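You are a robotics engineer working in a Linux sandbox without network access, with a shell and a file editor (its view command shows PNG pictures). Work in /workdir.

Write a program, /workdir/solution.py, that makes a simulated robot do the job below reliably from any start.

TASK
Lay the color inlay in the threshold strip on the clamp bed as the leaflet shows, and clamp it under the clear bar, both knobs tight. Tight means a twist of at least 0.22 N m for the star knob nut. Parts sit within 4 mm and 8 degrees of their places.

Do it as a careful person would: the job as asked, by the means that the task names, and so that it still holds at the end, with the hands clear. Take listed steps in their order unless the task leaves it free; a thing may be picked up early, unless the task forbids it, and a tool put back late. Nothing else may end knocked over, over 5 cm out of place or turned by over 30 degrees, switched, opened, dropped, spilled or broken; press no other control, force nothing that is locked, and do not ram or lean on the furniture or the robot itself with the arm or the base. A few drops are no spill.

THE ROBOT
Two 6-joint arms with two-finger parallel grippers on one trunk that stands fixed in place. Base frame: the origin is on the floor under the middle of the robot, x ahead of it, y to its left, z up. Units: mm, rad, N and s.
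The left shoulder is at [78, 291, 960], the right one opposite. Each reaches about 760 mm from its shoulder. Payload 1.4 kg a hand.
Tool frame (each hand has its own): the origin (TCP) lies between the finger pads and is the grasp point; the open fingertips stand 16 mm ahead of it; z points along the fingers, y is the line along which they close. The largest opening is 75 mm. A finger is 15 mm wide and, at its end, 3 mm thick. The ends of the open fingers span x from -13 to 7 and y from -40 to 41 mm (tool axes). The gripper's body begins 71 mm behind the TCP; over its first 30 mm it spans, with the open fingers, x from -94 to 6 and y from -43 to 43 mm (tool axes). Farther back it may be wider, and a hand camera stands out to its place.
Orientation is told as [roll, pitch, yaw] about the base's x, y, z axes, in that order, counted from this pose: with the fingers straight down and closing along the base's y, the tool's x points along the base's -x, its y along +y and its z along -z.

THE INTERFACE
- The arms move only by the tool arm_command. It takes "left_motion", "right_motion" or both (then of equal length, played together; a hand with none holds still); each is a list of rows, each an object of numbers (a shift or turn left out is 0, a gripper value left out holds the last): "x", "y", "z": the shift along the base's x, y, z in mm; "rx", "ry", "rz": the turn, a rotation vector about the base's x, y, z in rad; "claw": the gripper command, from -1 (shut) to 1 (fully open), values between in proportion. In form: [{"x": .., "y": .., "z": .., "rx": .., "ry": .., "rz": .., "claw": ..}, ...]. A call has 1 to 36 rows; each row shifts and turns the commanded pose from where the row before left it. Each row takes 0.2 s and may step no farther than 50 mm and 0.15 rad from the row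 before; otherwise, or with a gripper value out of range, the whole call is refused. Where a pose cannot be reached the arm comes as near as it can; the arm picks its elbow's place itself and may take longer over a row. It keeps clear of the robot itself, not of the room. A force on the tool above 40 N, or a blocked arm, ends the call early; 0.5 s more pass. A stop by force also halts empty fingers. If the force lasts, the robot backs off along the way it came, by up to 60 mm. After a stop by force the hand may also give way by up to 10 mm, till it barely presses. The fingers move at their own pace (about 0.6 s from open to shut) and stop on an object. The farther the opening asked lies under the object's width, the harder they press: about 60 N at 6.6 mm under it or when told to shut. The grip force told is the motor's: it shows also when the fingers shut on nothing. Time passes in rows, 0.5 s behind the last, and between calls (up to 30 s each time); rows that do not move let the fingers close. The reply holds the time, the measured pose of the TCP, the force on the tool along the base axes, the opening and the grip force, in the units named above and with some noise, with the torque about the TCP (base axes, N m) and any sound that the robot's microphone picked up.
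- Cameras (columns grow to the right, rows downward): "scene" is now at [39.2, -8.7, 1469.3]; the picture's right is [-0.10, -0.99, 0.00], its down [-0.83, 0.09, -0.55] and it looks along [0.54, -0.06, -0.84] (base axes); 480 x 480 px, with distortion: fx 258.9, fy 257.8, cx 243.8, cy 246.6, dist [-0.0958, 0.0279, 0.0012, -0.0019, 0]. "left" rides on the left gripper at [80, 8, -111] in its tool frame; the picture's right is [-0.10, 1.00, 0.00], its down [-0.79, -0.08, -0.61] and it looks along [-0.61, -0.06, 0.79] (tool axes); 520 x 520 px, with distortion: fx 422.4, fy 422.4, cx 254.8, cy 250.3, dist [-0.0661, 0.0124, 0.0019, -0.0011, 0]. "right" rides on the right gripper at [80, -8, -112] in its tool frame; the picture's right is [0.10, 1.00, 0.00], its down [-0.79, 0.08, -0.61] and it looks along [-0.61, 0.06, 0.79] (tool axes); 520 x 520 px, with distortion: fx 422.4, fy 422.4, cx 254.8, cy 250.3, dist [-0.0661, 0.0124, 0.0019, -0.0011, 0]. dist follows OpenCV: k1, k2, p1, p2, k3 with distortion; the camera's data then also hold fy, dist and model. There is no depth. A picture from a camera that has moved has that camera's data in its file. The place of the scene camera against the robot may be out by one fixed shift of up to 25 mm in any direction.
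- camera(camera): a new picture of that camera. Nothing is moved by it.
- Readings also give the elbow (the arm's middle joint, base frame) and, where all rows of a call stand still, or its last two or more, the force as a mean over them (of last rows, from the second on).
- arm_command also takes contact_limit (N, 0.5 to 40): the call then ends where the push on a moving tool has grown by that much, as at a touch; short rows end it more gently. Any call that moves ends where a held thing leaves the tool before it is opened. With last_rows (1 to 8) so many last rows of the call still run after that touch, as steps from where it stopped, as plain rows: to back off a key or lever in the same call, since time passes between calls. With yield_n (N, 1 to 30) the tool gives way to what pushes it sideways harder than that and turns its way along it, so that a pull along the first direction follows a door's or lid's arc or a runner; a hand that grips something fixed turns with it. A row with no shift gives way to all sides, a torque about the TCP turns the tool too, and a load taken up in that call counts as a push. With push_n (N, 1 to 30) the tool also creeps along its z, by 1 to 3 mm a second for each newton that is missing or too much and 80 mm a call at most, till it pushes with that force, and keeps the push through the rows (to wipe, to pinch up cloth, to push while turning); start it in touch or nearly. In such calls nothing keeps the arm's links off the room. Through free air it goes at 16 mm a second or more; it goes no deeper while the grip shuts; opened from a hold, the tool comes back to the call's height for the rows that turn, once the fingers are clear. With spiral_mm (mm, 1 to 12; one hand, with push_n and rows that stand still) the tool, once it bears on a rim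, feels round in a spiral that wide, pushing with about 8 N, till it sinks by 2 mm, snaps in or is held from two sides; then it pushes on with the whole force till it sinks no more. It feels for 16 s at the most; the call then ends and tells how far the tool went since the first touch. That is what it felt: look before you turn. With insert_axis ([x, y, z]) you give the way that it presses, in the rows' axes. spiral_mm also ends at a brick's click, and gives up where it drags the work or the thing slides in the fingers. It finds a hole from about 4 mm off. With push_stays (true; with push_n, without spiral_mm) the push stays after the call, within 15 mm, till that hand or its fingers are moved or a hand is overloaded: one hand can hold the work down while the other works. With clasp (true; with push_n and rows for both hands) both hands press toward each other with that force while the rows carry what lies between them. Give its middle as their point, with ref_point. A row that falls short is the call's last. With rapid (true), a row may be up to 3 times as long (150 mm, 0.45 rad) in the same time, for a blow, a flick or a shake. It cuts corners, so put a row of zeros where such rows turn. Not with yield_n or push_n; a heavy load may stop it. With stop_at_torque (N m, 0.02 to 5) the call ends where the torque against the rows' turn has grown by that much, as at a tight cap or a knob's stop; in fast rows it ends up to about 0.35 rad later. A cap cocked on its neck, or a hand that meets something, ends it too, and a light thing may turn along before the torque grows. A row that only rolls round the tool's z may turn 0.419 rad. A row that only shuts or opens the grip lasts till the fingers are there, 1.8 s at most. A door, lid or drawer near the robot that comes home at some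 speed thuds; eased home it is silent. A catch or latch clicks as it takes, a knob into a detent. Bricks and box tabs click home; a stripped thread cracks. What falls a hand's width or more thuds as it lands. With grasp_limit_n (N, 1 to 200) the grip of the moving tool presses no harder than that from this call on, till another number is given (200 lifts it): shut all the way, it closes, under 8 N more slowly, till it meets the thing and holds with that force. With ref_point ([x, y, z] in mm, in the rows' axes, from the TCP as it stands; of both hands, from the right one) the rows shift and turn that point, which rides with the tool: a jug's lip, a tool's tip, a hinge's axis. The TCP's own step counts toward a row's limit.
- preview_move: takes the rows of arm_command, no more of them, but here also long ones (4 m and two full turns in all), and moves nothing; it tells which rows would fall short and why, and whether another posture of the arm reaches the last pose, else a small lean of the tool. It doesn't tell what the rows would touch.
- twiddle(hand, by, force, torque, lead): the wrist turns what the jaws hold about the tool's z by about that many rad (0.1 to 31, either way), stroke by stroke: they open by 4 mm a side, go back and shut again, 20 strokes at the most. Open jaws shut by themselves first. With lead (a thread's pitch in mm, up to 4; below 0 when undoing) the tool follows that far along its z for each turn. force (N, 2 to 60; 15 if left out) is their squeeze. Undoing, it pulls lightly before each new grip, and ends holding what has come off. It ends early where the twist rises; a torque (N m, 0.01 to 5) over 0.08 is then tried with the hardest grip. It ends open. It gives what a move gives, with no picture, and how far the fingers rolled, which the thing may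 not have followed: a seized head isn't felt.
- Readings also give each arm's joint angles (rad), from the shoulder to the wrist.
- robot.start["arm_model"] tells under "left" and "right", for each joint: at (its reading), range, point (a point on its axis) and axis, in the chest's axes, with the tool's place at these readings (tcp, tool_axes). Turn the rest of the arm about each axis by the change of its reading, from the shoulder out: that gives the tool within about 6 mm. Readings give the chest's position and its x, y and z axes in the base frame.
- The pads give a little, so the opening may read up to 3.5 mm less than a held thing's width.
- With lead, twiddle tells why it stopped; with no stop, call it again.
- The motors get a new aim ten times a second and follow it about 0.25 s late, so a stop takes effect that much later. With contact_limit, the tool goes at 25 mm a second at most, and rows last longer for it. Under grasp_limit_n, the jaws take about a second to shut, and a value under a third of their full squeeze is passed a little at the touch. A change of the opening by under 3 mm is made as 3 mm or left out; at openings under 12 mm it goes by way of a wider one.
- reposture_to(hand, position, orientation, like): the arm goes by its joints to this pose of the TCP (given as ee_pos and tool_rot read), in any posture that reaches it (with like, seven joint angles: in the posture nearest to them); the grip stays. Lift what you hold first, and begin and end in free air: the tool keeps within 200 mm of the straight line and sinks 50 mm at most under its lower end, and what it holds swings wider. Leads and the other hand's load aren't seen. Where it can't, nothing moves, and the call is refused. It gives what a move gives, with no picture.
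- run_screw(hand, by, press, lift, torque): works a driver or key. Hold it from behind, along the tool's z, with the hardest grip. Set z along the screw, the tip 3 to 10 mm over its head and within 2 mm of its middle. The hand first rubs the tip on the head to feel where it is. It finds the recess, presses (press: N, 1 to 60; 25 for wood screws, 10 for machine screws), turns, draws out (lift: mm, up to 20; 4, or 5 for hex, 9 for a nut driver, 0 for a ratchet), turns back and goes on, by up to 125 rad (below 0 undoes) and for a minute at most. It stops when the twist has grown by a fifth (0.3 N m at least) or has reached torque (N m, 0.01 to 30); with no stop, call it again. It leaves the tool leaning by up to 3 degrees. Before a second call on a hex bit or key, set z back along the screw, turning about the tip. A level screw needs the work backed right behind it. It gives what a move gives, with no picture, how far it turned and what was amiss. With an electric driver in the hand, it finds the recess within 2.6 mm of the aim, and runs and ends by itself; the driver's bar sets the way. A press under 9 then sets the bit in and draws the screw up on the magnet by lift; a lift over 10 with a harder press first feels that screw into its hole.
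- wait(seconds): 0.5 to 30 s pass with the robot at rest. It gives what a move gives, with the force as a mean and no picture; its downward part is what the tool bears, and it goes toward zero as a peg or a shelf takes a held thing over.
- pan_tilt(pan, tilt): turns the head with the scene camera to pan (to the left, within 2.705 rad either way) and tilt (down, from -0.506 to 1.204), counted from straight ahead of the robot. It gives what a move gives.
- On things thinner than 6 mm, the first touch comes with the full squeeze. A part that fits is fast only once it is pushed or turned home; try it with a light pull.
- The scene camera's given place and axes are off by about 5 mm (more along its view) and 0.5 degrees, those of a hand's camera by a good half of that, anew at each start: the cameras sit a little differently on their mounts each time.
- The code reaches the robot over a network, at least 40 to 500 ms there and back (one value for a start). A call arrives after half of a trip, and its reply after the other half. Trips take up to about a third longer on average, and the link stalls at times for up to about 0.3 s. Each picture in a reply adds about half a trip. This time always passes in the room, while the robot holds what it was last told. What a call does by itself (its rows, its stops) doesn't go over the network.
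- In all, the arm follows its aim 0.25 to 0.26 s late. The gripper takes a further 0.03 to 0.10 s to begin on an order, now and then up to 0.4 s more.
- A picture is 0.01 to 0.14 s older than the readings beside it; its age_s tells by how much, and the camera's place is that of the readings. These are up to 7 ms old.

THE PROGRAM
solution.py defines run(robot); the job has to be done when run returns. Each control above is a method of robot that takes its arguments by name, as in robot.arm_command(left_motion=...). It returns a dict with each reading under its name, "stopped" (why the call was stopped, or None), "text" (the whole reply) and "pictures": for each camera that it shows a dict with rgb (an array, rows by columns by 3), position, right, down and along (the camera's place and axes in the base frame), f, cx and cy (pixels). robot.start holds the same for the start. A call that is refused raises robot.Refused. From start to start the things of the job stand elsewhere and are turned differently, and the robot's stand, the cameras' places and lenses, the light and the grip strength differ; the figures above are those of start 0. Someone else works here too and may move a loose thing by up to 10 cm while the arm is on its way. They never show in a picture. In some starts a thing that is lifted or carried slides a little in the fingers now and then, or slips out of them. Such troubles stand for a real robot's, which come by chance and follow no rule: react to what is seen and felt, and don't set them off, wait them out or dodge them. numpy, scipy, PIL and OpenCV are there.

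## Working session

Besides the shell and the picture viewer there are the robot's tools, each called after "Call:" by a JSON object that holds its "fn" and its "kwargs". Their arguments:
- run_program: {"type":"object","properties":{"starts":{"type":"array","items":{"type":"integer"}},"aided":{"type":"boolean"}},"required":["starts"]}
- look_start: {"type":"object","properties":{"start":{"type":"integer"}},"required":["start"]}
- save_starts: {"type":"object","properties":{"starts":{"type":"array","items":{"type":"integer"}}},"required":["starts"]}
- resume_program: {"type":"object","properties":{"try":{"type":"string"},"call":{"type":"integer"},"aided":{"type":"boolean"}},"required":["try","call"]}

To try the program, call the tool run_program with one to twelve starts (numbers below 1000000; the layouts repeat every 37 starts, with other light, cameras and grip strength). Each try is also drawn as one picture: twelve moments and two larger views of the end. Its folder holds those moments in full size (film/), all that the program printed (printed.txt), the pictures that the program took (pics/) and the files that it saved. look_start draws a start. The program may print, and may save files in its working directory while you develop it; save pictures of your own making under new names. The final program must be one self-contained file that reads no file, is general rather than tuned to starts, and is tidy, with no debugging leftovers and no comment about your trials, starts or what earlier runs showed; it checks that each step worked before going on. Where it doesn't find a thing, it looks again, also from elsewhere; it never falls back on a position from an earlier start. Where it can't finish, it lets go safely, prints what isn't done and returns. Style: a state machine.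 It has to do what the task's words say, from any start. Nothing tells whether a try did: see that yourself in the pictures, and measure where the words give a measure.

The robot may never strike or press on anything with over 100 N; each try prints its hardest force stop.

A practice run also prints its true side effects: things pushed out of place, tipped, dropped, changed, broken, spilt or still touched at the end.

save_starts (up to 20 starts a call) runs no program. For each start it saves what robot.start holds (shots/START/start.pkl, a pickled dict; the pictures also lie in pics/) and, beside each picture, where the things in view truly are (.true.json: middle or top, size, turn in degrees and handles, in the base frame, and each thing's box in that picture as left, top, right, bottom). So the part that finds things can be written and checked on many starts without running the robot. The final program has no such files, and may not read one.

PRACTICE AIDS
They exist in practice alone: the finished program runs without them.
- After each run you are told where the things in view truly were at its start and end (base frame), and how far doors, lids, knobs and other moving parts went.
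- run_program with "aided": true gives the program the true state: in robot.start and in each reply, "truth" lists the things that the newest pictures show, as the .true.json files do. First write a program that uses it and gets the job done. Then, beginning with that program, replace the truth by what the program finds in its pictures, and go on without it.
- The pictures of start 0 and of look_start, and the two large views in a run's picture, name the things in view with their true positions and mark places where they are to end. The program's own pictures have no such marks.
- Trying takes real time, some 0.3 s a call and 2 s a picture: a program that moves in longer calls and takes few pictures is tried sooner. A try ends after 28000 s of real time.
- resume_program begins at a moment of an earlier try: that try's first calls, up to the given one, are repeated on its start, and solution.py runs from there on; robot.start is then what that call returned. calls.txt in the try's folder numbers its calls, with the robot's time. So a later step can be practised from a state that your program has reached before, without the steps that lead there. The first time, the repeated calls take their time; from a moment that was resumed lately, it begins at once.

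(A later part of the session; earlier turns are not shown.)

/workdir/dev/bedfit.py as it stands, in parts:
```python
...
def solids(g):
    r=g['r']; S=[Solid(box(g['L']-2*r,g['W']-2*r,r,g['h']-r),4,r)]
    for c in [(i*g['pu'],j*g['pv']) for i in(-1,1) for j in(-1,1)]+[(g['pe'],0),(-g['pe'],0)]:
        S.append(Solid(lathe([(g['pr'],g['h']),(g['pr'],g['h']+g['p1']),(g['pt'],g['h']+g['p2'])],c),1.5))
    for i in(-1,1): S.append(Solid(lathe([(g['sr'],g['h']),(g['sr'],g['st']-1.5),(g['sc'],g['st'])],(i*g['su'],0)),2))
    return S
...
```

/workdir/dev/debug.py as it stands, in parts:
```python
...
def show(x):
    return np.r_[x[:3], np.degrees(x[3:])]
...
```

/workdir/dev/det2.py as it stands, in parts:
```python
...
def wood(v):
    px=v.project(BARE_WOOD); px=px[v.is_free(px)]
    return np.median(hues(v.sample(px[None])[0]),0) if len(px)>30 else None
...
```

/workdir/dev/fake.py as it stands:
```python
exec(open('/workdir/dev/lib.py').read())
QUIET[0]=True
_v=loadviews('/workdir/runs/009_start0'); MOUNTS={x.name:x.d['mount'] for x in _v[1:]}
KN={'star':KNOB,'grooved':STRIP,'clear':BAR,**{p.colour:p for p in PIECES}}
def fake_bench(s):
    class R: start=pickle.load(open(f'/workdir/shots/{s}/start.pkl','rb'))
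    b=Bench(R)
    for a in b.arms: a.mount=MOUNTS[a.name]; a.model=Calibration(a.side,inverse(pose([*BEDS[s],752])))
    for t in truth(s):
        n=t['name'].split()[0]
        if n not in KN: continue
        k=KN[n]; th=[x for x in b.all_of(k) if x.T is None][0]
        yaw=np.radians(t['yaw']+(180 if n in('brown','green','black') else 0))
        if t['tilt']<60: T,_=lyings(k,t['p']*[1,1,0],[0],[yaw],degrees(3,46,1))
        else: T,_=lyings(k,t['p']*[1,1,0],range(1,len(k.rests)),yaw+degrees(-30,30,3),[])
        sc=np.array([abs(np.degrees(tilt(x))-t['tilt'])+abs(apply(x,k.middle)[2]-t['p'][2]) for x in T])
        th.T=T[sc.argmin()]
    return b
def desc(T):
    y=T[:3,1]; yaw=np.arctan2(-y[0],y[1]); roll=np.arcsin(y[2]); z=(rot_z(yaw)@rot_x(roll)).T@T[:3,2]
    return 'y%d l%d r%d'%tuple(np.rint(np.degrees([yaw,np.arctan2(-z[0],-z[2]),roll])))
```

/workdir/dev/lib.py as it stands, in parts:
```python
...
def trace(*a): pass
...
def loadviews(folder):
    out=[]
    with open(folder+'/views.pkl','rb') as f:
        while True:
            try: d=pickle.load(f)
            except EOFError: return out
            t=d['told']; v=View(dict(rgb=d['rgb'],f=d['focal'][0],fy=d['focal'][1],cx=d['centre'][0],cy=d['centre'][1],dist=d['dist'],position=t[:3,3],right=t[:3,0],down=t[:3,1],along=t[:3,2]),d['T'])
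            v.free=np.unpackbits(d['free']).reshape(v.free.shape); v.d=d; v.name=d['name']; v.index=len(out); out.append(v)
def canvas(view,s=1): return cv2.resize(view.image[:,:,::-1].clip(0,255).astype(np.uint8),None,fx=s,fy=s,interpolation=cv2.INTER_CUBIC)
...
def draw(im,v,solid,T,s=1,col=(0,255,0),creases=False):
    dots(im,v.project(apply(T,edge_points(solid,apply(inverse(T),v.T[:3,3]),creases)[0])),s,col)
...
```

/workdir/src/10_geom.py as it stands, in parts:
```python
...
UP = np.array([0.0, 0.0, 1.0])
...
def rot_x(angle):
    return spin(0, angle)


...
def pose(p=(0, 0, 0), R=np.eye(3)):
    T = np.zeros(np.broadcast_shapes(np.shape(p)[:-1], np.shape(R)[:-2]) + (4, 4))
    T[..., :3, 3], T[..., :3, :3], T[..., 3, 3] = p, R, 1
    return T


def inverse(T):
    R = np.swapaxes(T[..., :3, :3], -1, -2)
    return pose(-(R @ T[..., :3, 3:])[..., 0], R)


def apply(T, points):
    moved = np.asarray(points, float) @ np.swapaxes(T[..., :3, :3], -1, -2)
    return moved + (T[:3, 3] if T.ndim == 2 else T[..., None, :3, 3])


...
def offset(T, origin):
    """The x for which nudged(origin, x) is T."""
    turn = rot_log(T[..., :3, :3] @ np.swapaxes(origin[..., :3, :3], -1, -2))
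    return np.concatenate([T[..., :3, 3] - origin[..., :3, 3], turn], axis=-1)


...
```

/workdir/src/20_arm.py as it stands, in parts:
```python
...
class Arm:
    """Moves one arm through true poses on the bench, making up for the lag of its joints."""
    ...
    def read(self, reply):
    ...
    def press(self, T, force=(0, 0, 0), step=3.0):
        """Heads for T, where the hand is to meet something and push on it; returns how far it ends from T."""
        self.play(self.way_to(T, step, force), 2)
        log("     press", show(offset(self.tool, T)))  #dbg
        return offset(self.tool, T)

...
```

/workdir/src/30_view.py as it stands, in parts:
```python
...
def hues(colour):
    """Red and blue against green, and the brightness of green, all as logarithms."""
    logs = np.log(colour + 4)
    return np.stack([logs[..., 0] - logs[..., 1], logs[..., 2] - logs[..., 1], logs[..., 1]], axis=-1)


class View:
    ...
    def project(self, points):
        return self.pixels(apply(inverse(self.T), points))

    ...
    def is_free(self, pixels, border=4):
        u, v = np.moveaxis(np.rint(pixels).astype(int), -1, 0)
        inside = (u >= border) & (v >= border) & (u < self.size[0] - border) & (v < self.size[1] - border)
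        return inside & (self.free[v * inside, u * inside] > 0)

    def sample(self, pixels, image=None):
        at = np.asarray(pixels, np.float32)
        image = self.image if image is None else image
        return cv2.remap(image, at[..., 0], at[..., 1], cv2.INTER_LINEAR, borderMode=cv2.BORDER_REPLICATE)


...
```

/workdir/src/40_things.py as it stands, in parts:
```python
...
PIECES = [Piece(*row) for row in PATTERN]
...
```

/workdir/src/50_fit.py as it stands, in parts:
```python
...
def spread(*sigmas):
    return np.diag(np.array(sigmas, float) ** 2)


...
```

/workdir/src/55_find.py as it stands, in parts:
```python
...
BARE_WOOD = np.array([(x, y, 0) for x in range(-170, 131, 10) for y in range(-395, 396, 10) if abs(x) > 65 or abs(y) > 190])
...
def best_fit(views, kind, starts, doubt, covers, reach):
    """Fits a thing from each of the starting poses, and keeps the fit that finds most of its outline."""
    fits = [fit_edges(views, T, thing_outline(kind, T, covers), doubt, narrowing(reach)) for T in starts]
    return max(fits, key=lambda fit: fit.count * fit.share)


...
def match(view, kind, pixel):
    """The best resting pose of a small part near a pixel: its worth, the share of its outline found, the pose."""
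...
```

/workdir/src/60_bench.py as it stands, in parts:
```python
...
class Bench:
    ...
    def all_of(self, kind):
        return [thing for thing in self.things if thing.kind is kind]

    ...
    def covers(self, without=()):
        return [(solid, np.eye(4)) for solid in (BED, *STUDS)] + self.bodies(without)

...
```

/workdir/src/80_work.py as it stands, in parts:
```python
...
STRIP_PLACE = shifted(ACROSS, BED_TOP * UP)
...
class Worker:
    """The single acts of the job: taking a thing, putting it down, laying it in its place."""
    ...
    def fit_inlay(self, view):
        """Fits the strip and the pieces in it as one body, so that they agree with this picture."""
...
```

```bash
cd /workdir
for s in 1 3 7 8; do echo == $s; grep "^plan\|SETBACK\|lies\|STATE SHIFT\|STATE LAY\|SOUND\|STOPPED" runs/018_start$s/dbg.txt | uniq -w 22 | cut -c1-100 | head -24; done
```

```text
== 1
plan strip right 1.18 True y-82 l30 r0 [-114.9   -2.    23. ] 72.82
plan strip right 1.19 True y-82 l30 r0 [-115.4   -2.2   24.1] 72.82
STATE LAY ('strip', 0) call 42 t=99
plan black piece left 0.29 True y31 l-12 r0 [-56.1 297.6  23.7] 41.6
STATE LAY ('black piece', 0) call 73 t=151
  lies 0.93 38 riding 0.8 36 slide 0.55
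plan black piece right 0.32 True y14 l-6 r0 [  11.2 -357.5   23.4] 41.6
STATE LAY ('black piece', 1) call 102 t=208
  lies 0.82 42 riding 0.9 46 slide 0.98
SETBACK the black piece does not lie in its place
plan black piece right 0.34 True y-91 l12 r-6 [   0.9 -110.6   54.6] 41.6
STATE LAY ('black piece', 1) call 130 t=258
  lies 0.76 39 riding 0.94 46 slide 0.04
SETBACK the black piece does not lie in its place
plan black piece right 0.3 True y-91 l12 r-6 [   0.8 -111.8   54.6] 41.6
STATE LAY ('black piece', 1) call 155 t=296
  lies 0.88 45 riding 0.95 42 slide -0.18
plan pink piece left 0.66 True y-84 l12 r0 [ 19.2 328.1  23.8] 41.6
STATE LAY ('pink piece', 0) call 181 t=340
SETBACK the left arm does not reach there
plan pink piece left 0.67 True y-149 l12 r0 [-122.7  -45.    23.9] 41.6
STATE LAY ('pink piece', 0) call 208 t=405
SETBACK the left arm does not reach there
plan pink piece left 0.67 True y-150 l12 r0 [-122.9  -45.4   23.9] 41.6
== 3
plan strip right 1.07 True y-76 l30 r0 [-104.8   35.1   23.3] 72.83
plan strip right 1.08 True y-76 l30 r0 [-105.3   34.9   24. ] 72.82
STATE LAY ('strip', 0) call 54 t=136
plan black piece left 0.25 True y-24 l6 r0 [-29.4 387.7  23.4] 41.6
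STATE LAY ('black piece', 0) call 86 t=195
  lies 0.96 49 riding 0.94 48 slide 0.99
plan black piece right 0.02 True y49 l6 r0 [ -60.  -358.6   23.4] 41.6
STATE LAY ('black piece', 1) call 115 t=257
  lies 0.8 41 riding 0.96 49 slide 0.01
SETBACK the black piece does not lie in its place
plan black piece right 0.44 True y-91 l12 r-6 [   0.9 -111.8   54.3] 41.6
STATE LAY ('black piece', 1) call 141 t=310
  lies 0.9 46 riding 0.94 48 slide -0.56
SETBACK the black piece does not lie in its place
plan black piece right 0.45 True y-91 l12 r-6 [   0.6 -111.8   54.2] 41.6
STATE LAY ('black piece', 1) call 166 t=353
  lies 0.92 47 riding 0.98 50 slide -0.19
SETBACK the black piece does not lie in its place
plan black piece right 0.44 True y-91 l12 r-6 [   0.4 -111.9   54.3] 41.6
STATE LAY ('black piece', 1) call 191 t=397
  lies 0.86 44 riding 0.96 49 slide -0.65
SETBACK the black piece does not lie in its place
plan black piece right 0.46 True y-91 l12 r-6 [   0.3 -111.7   54.2] 41.6
STATE LAY ('black piece', 1) call 217 t=443
== 7
plan strip right 1.86 True y-90 l36 r0 [-165.4  -71.8   22.2] 68.0
plan strip right 1.82 True y-90 l36 r0 [-165.3  -91.8   23.5] 68.0
STATE LAY ('strip', 0) call 44 t=102
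plan black piece left 6.07 False y76 l-6 r-10 [  0.4 409.7  17.9] 41.28
SETBACK the black piece is not where it was
plan black piece left 3.37 False y15 l-12 r0 [-36.3 500.4  11.7] 41.6
STATE SHIFT ('black piece', 0) call 80 t=170
plan black piece left 0.74 True y-119 l24 r0 [-124.9  128.8   24.1] 41.6
STATE LAY ('black piece', 0) call 102 t=214
  lies 0.85 35 riding 0.98 40 slide -0.11
SETBACK the black piece does not lie in its place
plan black piece left 2.04 True y90 l48 r6 [  1.7 100.6  52.7] 41.6
STATE LAY ('black piece', 0) call 131 t=275
  lies 1.0 41 riding 1.0 41 slide 2.21
plan black piece right 5.26 True y53 l-42 r0 [  74.7 -281.8   22.5] 41.6
STATE LAY ('black piece', 1) call 161 t=330
  lies 0.92 33 riding 0.68 21 slide 0.77
plan pink piece left 1.13 True y-67 l24 r0 [-96.9 288.9  24. ] 41.6
STATE LAY ('pink piece', 0) call 191 t=387
SETBACK the left arm does not reach there
plan pink piece left 1.11 True y-133 l24 r0 [-121.2  133.3   24. ] 41.6
STATE LAY ('pink piece', 0) call 212 t=424
SETBACK the left arm does not reach there
plan pink piece left 1.11 True y44 l24 r0 [-122.5  135.2   24.1] 41.6
== 8
plan strip right 0.1 True y90 l-12 r0 [-115.1   -3.1   23.1] 68.0
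plan strip right 0.11 True y90 l-12 r0 [-115.7   -1.5   24. ] 68.0
STATE LAY ('strip', 0) call 72 t=159
plan black piece left 4.15 False y80 l-6 r0 [-119.4  412.8   11.4] 48.09
STATE LAY ('black piece', 0) call 106 t=222
  lies 0.9 37 riding 0.94 44 slide -0.9
SETBACK the black piece does not lie in its place
plan black piece left 0.25 True y-92 l-6 r-6 [  2.1 112.3  54.3] 41.6
SETBACK the grip on the black piece missed
plan black piece left 0.6 True y86 l18 r6 [  2.3 113.1  55.5] 41.6
STATE LAY ('black piece', 0) call 147 t=303
  lies 0.88 36 riding 0.95 39 slide 0.76
SETBACK the black piece does not lie in its place
plan black piece left 0.74 True y-91 l12 r6 [ -0.7 107.8  54.6] 41.6
STATE LAY ('black piece', 0) call 175 t=358
SETBACK the left arm does not reach there
plan black piece left 0.0 True y-149 l0 r0 [-115.4  -40.6   22.9] 41.6
STATE LAY ('black piece', 0) call 195 t=391
  lies 0.9 37 riding 0.7 33 slide -1.75
plan black piece right 0.0 True y-105 l0 r0 [-143.4 -424.    10.9] 41.6
STATE LAY ('black piece', 1) call 224 t=447
  lies 0.76 31 riding 0.83 39 slide -1.39
SETBACK the black piece does not lie in its place
plan black piece right 0.26 True y91 l0 r6 [   0.9 -113.4   53.6] 41.6
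```

```bash
cd /workdir && cat > dev/checks.py <<'E'
exec(open('/workdir/dev/fake.py').read())
import re
def checks(run):
    L=open(f'/workdir/runs/{run}/dbg.txt').read().split('\n'); V=loadviews('/workdir/runs/'+run); wood={}
    for v in V:
        if v.name=='scene': continue
        px=v.project(BARE_WOOD); px=px[v.is_free(px)]
        if len(px)>25: wood[v.name]=np.median(hues(v.sample(px[None])[0]),axis=0)
        v.wood=wood.get(v.name)
    for i,l in enumerate(L):
        m=re.match(r"STATE CHECK \('(\w+) piece', (\d)",l)
        if not m: continue
        v=V[int(L[i+1].split()[1])]; b=fake_bench(1); w=Worker(b)
        for t in b.things: t.T=None
        w.strip.T=STRIP_PLACE; w.strip.laid=True
        for k in PIECES:
            for p in (0,1):
                th=b.all_of(k)[p]; th.T=STRIP_PLACE@k.seats[p]
                if (k.colour,str(p))==m.groups(): break
                th.laid=True
            else: continue
            break
        yield v,b,w,th,k,p
E
cat > /tmp/a.py <<'E'
exec(open('/workdir/dev/checks.py').read())
ims=[]
for run in sys.argv[1:]:
  for v,b,w,th,kind,p in checks(run):
    w.fit_inlay(v); S=w.strip.T; T=S@kind.seats[p]; covers=b.covers([th]); out=[]
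    for k in (0,1,-1):
      starts=[T@pose((a,k*c,abs(k)*1.5),rot_x(k*0.1)) for a in (0,2.5,5) for c in ((2,5) if k else (0,))]
      f=best_fit([v],kind,starts,spread(1.5 if k else .5,2,.15,.003,.003,.04 if k else .02),covers,6)
      o=show(offset(inverse(T)@f.T,np.eye(4))); out.append('%.2f %2d a%4.1f l%4.1f y%4.1f'%(f.share,f.count,o[0],o[1],o[5]))
      if k==0: F=f
    print(len(ims),run[-2:],kind.colour,p,' | '.join(out))
    im=canvas(v,3); draw(im,v,kind.solids[0],F.T,3,creases=True)
    c=v.project(apply(T,6*UP)).astype(int)*3
    ims.append(cv2.putText(im[c[1]-150:c[1]+150,c[0]-150:c[0]+150][::-1,::-1].copy(),str(len(ims)),(5,25),0,.8,(255,0,0),2))
pickle.dump(ims,open('/tmp/ims.pkl','wb'))
E
python3 /tmp/a.py 018_start1 018_start3 018_start7 018_start8 016_start1 016_start3
```

```text
0 t1 black 0 0.93 38 a 0.3 l 0.2 y 0.1 | 0.76 34 a-0.8 l 1.0 y 0.5 | 0.80 36 a-0.7 l-0.9 y-0.7
1 t1 black 1 0.80 41 a 1.7 l 0.2 y 0.4 | 0.88 45 a 2.7 l 0.9 y-0.4 | 0.80 41 a 1.9 l-0.9 y 1.0
2 t1 black 1 0.90 46 a 1.0 l 0.1 y 0.1 | 0.96 47 a 1.4 l 0.9 y-0.4 | 0.86 44 a 1.4 l-1.0 y 0.8
3 t1 black 1 0.92 47 a 1.2 l 0.2 y 0.6 | 0.95 42 a 1.7 l 0.9 y 0.3 | 0.88 45 a 1.6 l-0.9 y 1.2
4 t3 black 0 0.96 49 a 1.0 l-0.3 y 0.1 | 0.94 48 a 1.5 l 0.6 y-0.6 | 0.82 42 a 1.5 l-1.3 y 0.2
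5 t3 black 1 0.94 48 a 1.1 l 0.2 y 0.3 | 0.96 49 a 1.5 l 0.9 y-0.5 | 0.78 40 a 1.6 l-0.9 y 1.1
6 t3 black 1 0.94 48 a 1.0 l 0.3 y 0.3 | 0.94 48 a 1.4 l 1.2 y-0.3 | 0.90 46 a 1.4 l-0.7 y 0.8
7 t3 black 1 0.98 50 a 1.0 l 0.4 y 0.2 | 0.98 50 a 1.4 l 1.4 y-0.5 | 0.86 44 a 1.4 l-0.5 y 0.8
8 t3 black 1 0.96 49 a 1.1 l 0.5 y 0.2 | 0.96 49 a 1.6 l 1.4 y-0.5 | 0.86 44 a 1.6 l-0.5 y 0.8
9 t3 black 1 0.96 49 a 2.7 l 0.2 y 0.1 | 0.96 49 a 3.1 l 1.0 y-0.7 | 0.86 44 a 3.2 l-0.9 y 0.7
10 t3 black 1 0.98 50 a 1.4 l 0.4 y 0.2 | 0.98 50 a 1.8 l 1.3 y-0.5 | 0.82 42 a 1.9 l-0.6 y 1.0
11 t3 black 1 0.96 49 a 1.0 l 0.4 y 0.2 | 0.94 48 a 1.4 l 1.3 y-0.6 | 0.86 44 a 1.5 l-0.5 y 0.7
12 t7 black 0 0.88 36 a 0.5 l-0.2 y 0.2 | 1.00 33 a 0.7 l 0.7 y 0.1 | 0.95 39 a 0.3 l-1.1 y-0.0
13 t7 black 0 1.00 41 a 3.1 l 0.3 y-0.0 | 0.88 36 a 3.0 l 1.2 y 0.3 | 1.00 41 a 3.0 l-0.8 y 0.0
14 t7 black 1 0.92 33 a 0.8 l 0.2 y-0.0 | 0.59 22 a-0.6 l 0.6 y 0.2 | 0.68 25 a-1.5 l-0.9 y-0.2
15 t7 pink 0 1.00 42 a 0.5 l-0.2 y 0.1 | 0.91 31 a 0.8 l 1.1 y 0.9 | 0.88 35 a 0.0 l-1.2 y 0.2
16 t7 pink 1 0.97 34 a 2.3 l-0.3 y-0.7 | 0.95 40 a 2.7 l 1.7 y-1.2 | 0.88 37 a 2.6 l-1.2 y-0.9
17 t7 green 0 1.00 34 a-0.1 l 0.1 y 0.0 | 1.00 42 a-0.0 l 1.2 y-0.1 | 0.95 40 a 0.0 l-1.2 y 0.2
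18 t7 green 0 1.00 34 a-0.0 l 0.5 y 0.0 | 1.00 42 a 0.0 l 1.6 y-0.2 | 0.95 40 a 0.0 l-1.0 y 0.4
19 t7 green 0 1.00 34 a-0.1 l 0.2 y-0.0 | 1.00 42 a-0.1 l 1.3 y-0.2 | 0.95 40 a-0.1 l-1.3 y 0.2
20 t7 green 0 1.00 34 a-0.0 l 0.4 y 0.3 | 1.00 34 a 0.1 l 1.5 y 0.5 | 0.95 40 a-0.0 l-1.1 y 0.6
21 t8 black 0 0.98 40 a 1.5 l 0.3 y-0.3 | 0.78 36 a 0.1 l 1.2 y-0.6 | 0.96 44 a 0.0 l-0.9 y-2.3
22 t8 black 0 0.83 34 a 1.7 l 0.0 y-0.5 | 0.95 39 a 1.9 l 1.0 y-1.2 | 0.98 40 a 1.6 l-1.0 y-0.7
23 t8 black 0 0.90 37 a-0.9 l 0.2 y 0.1 | 0.72 33 a-1.5 l 1.0 y 0.2 | 0.72 33 a-1.5 l-0.9 y-0.2
24 t8 black 1 0.78 32 a-2.5 l 0.1 y 0.1 | 0.72 34 a-2.9 l 1.0 y 0.6 | 0.64 30 a 0.8 l-0.9 y-0.2
25 t8 black 1 0.85 35 a-2.6 l 0.1 y-0.7 | 0.91 42 a-3.1 l 1.0 y 0.2 | 0.74 34 a-0.2 l-1.1 y-1.6
26 t8 black 1 0.85 35 a-2.8 l 0.1 y-0.5 | 0.70 32 a 1.2 l 1.0 y-1.0 | 0.67 31 a 1.0 l-1.1 y-1.3
27 t8 pink 0 0.97 35 a 2.8 l 0.3 y-0.2 | 1.00 35 a 1.4 l 1.0 y 1.3 | 0.86 30 a 1.8 l-0.7 y-1.1
28 t8 pink 0 0.97 33 a 0.8 l 0.0 y-0.0 | 0.94 33 a-0.3 l 1.1 y 0.5 | 0.84 31 a 0.1 l-1.1 y-0.7
29 t8 pink 1 0.94 49 a-0.0 l-0.2 y-0.3 | 0.75 39 a 1.3 l 0.8 y-0.4 | 0.77 40 a 1.4 l-1.2 y 0.4
30 t8 green 0 0.94 32 a-0.3 l-0.4 y-0.0 | 0.84 32 a-1.2 l 0.9 y 1.5 | 0.91 32 a-1.0 l-1.5 y-1.0
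31 t8 green 0 1.00 34 a-0.1 l-0.0 y 0.1 | 0.92 34 a-0.5 l 1.0 y 0.6 | 0.97 35 a-0.7 l-1.0 y-0.9
32 t8 green 0 0.89 32 a 3.6 l-0.4 y 0.3 | 0.84 32 a 2.2 l 0.7 y 1.6 | 0.83 29 a 2.6 l-1.3 y-0.5
33 t8 green 0 1.00 34 a-0.1 l-0.1 y-0.0 | 0.97 35 a-1.0 l 0.9 y 0.8 | 0.94 34 a-0.9 l-1.2 y-0.9
34 t8 green 0 1.00 34 a 2.3 l-0.3 y 0.4 | 0.81 29 a 1.3 l 0.7 y 1.2 | 0.81 30 a 1.6 l-1.3 y-0.3
35 t8 green 0 0.91 31 a 2.3 l-0.4 y 0.5 | 0.97 37 a 1.3 l 0.8 y 1.8 | 0.83 29 a 1.5 l-1.5 y-0.4
36 t8 green 0 0.13  5 a 5.3 l-0.0 y-0.1 | 1.00 38 a 3.4 l 5.8 y-1.2 | 0.00  0 a 0.0 l-2.0 y-0.0
37 t1 black 0 0.98 40 a 0.9 l 0.4 y-0.1 | 0.80 36 a 0.0 l 1.1 y 0.5 | 0.73 33 a 0.6 l-0.7 y-0.0
38 t1 black 1 0.61 31 a 6.8 l 0.3 y 0.0 | 0.37 19 a 1.6 l 0.9 y 0.0 | 0.98 50 a 6.8 l-2.5 y-1.8
39 t3 black 0 0.90 45 a 6.3 l-0.0 y-0.1 | 0.82 41 a 5.2 l 0.9 y 0.6 | 0.82 37 a 4.8 l-1.2 y-1.0
40 t3 black 1 0.49 25 a 2.6 l 0.3 y 0.1 | 0.59 30 a 4.8 l 1.0 y-0.5 | 0.96 49 a 2.7 l-5.2 y-2.7
41 t3 pink 0 1.00 52 a 4.7 l 0.1 y 0.3 | 0.88 46 a 5.2 l 1.0 y-0.5 | 0.96 50 a 5.0 l-1.2 y 1.3
42 t3 pink 1 1.00 52 a 3.0 l 0.4 y 0.2 | 0.96 50 a 3.5 l 1.0 y-1.2 | 0.92 48 a 3.4 l-0.8 y 1.2
43 t3 green 0 0.17  7 a-1.7 l 0.0 y 0.1 | 0.17  7 a-1.0 l 2.0 y-0.1 | 0.18  7 a-1.4 l-1.2 y 0.3
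44 t3 green 1 0.74 25 a 4.5 l-0.4 y-0.2 | 0.49 17 a 1.8 l 0.8 y-0.3 | 0.51 18 a 2.3 l-1.4 y-0.2
```

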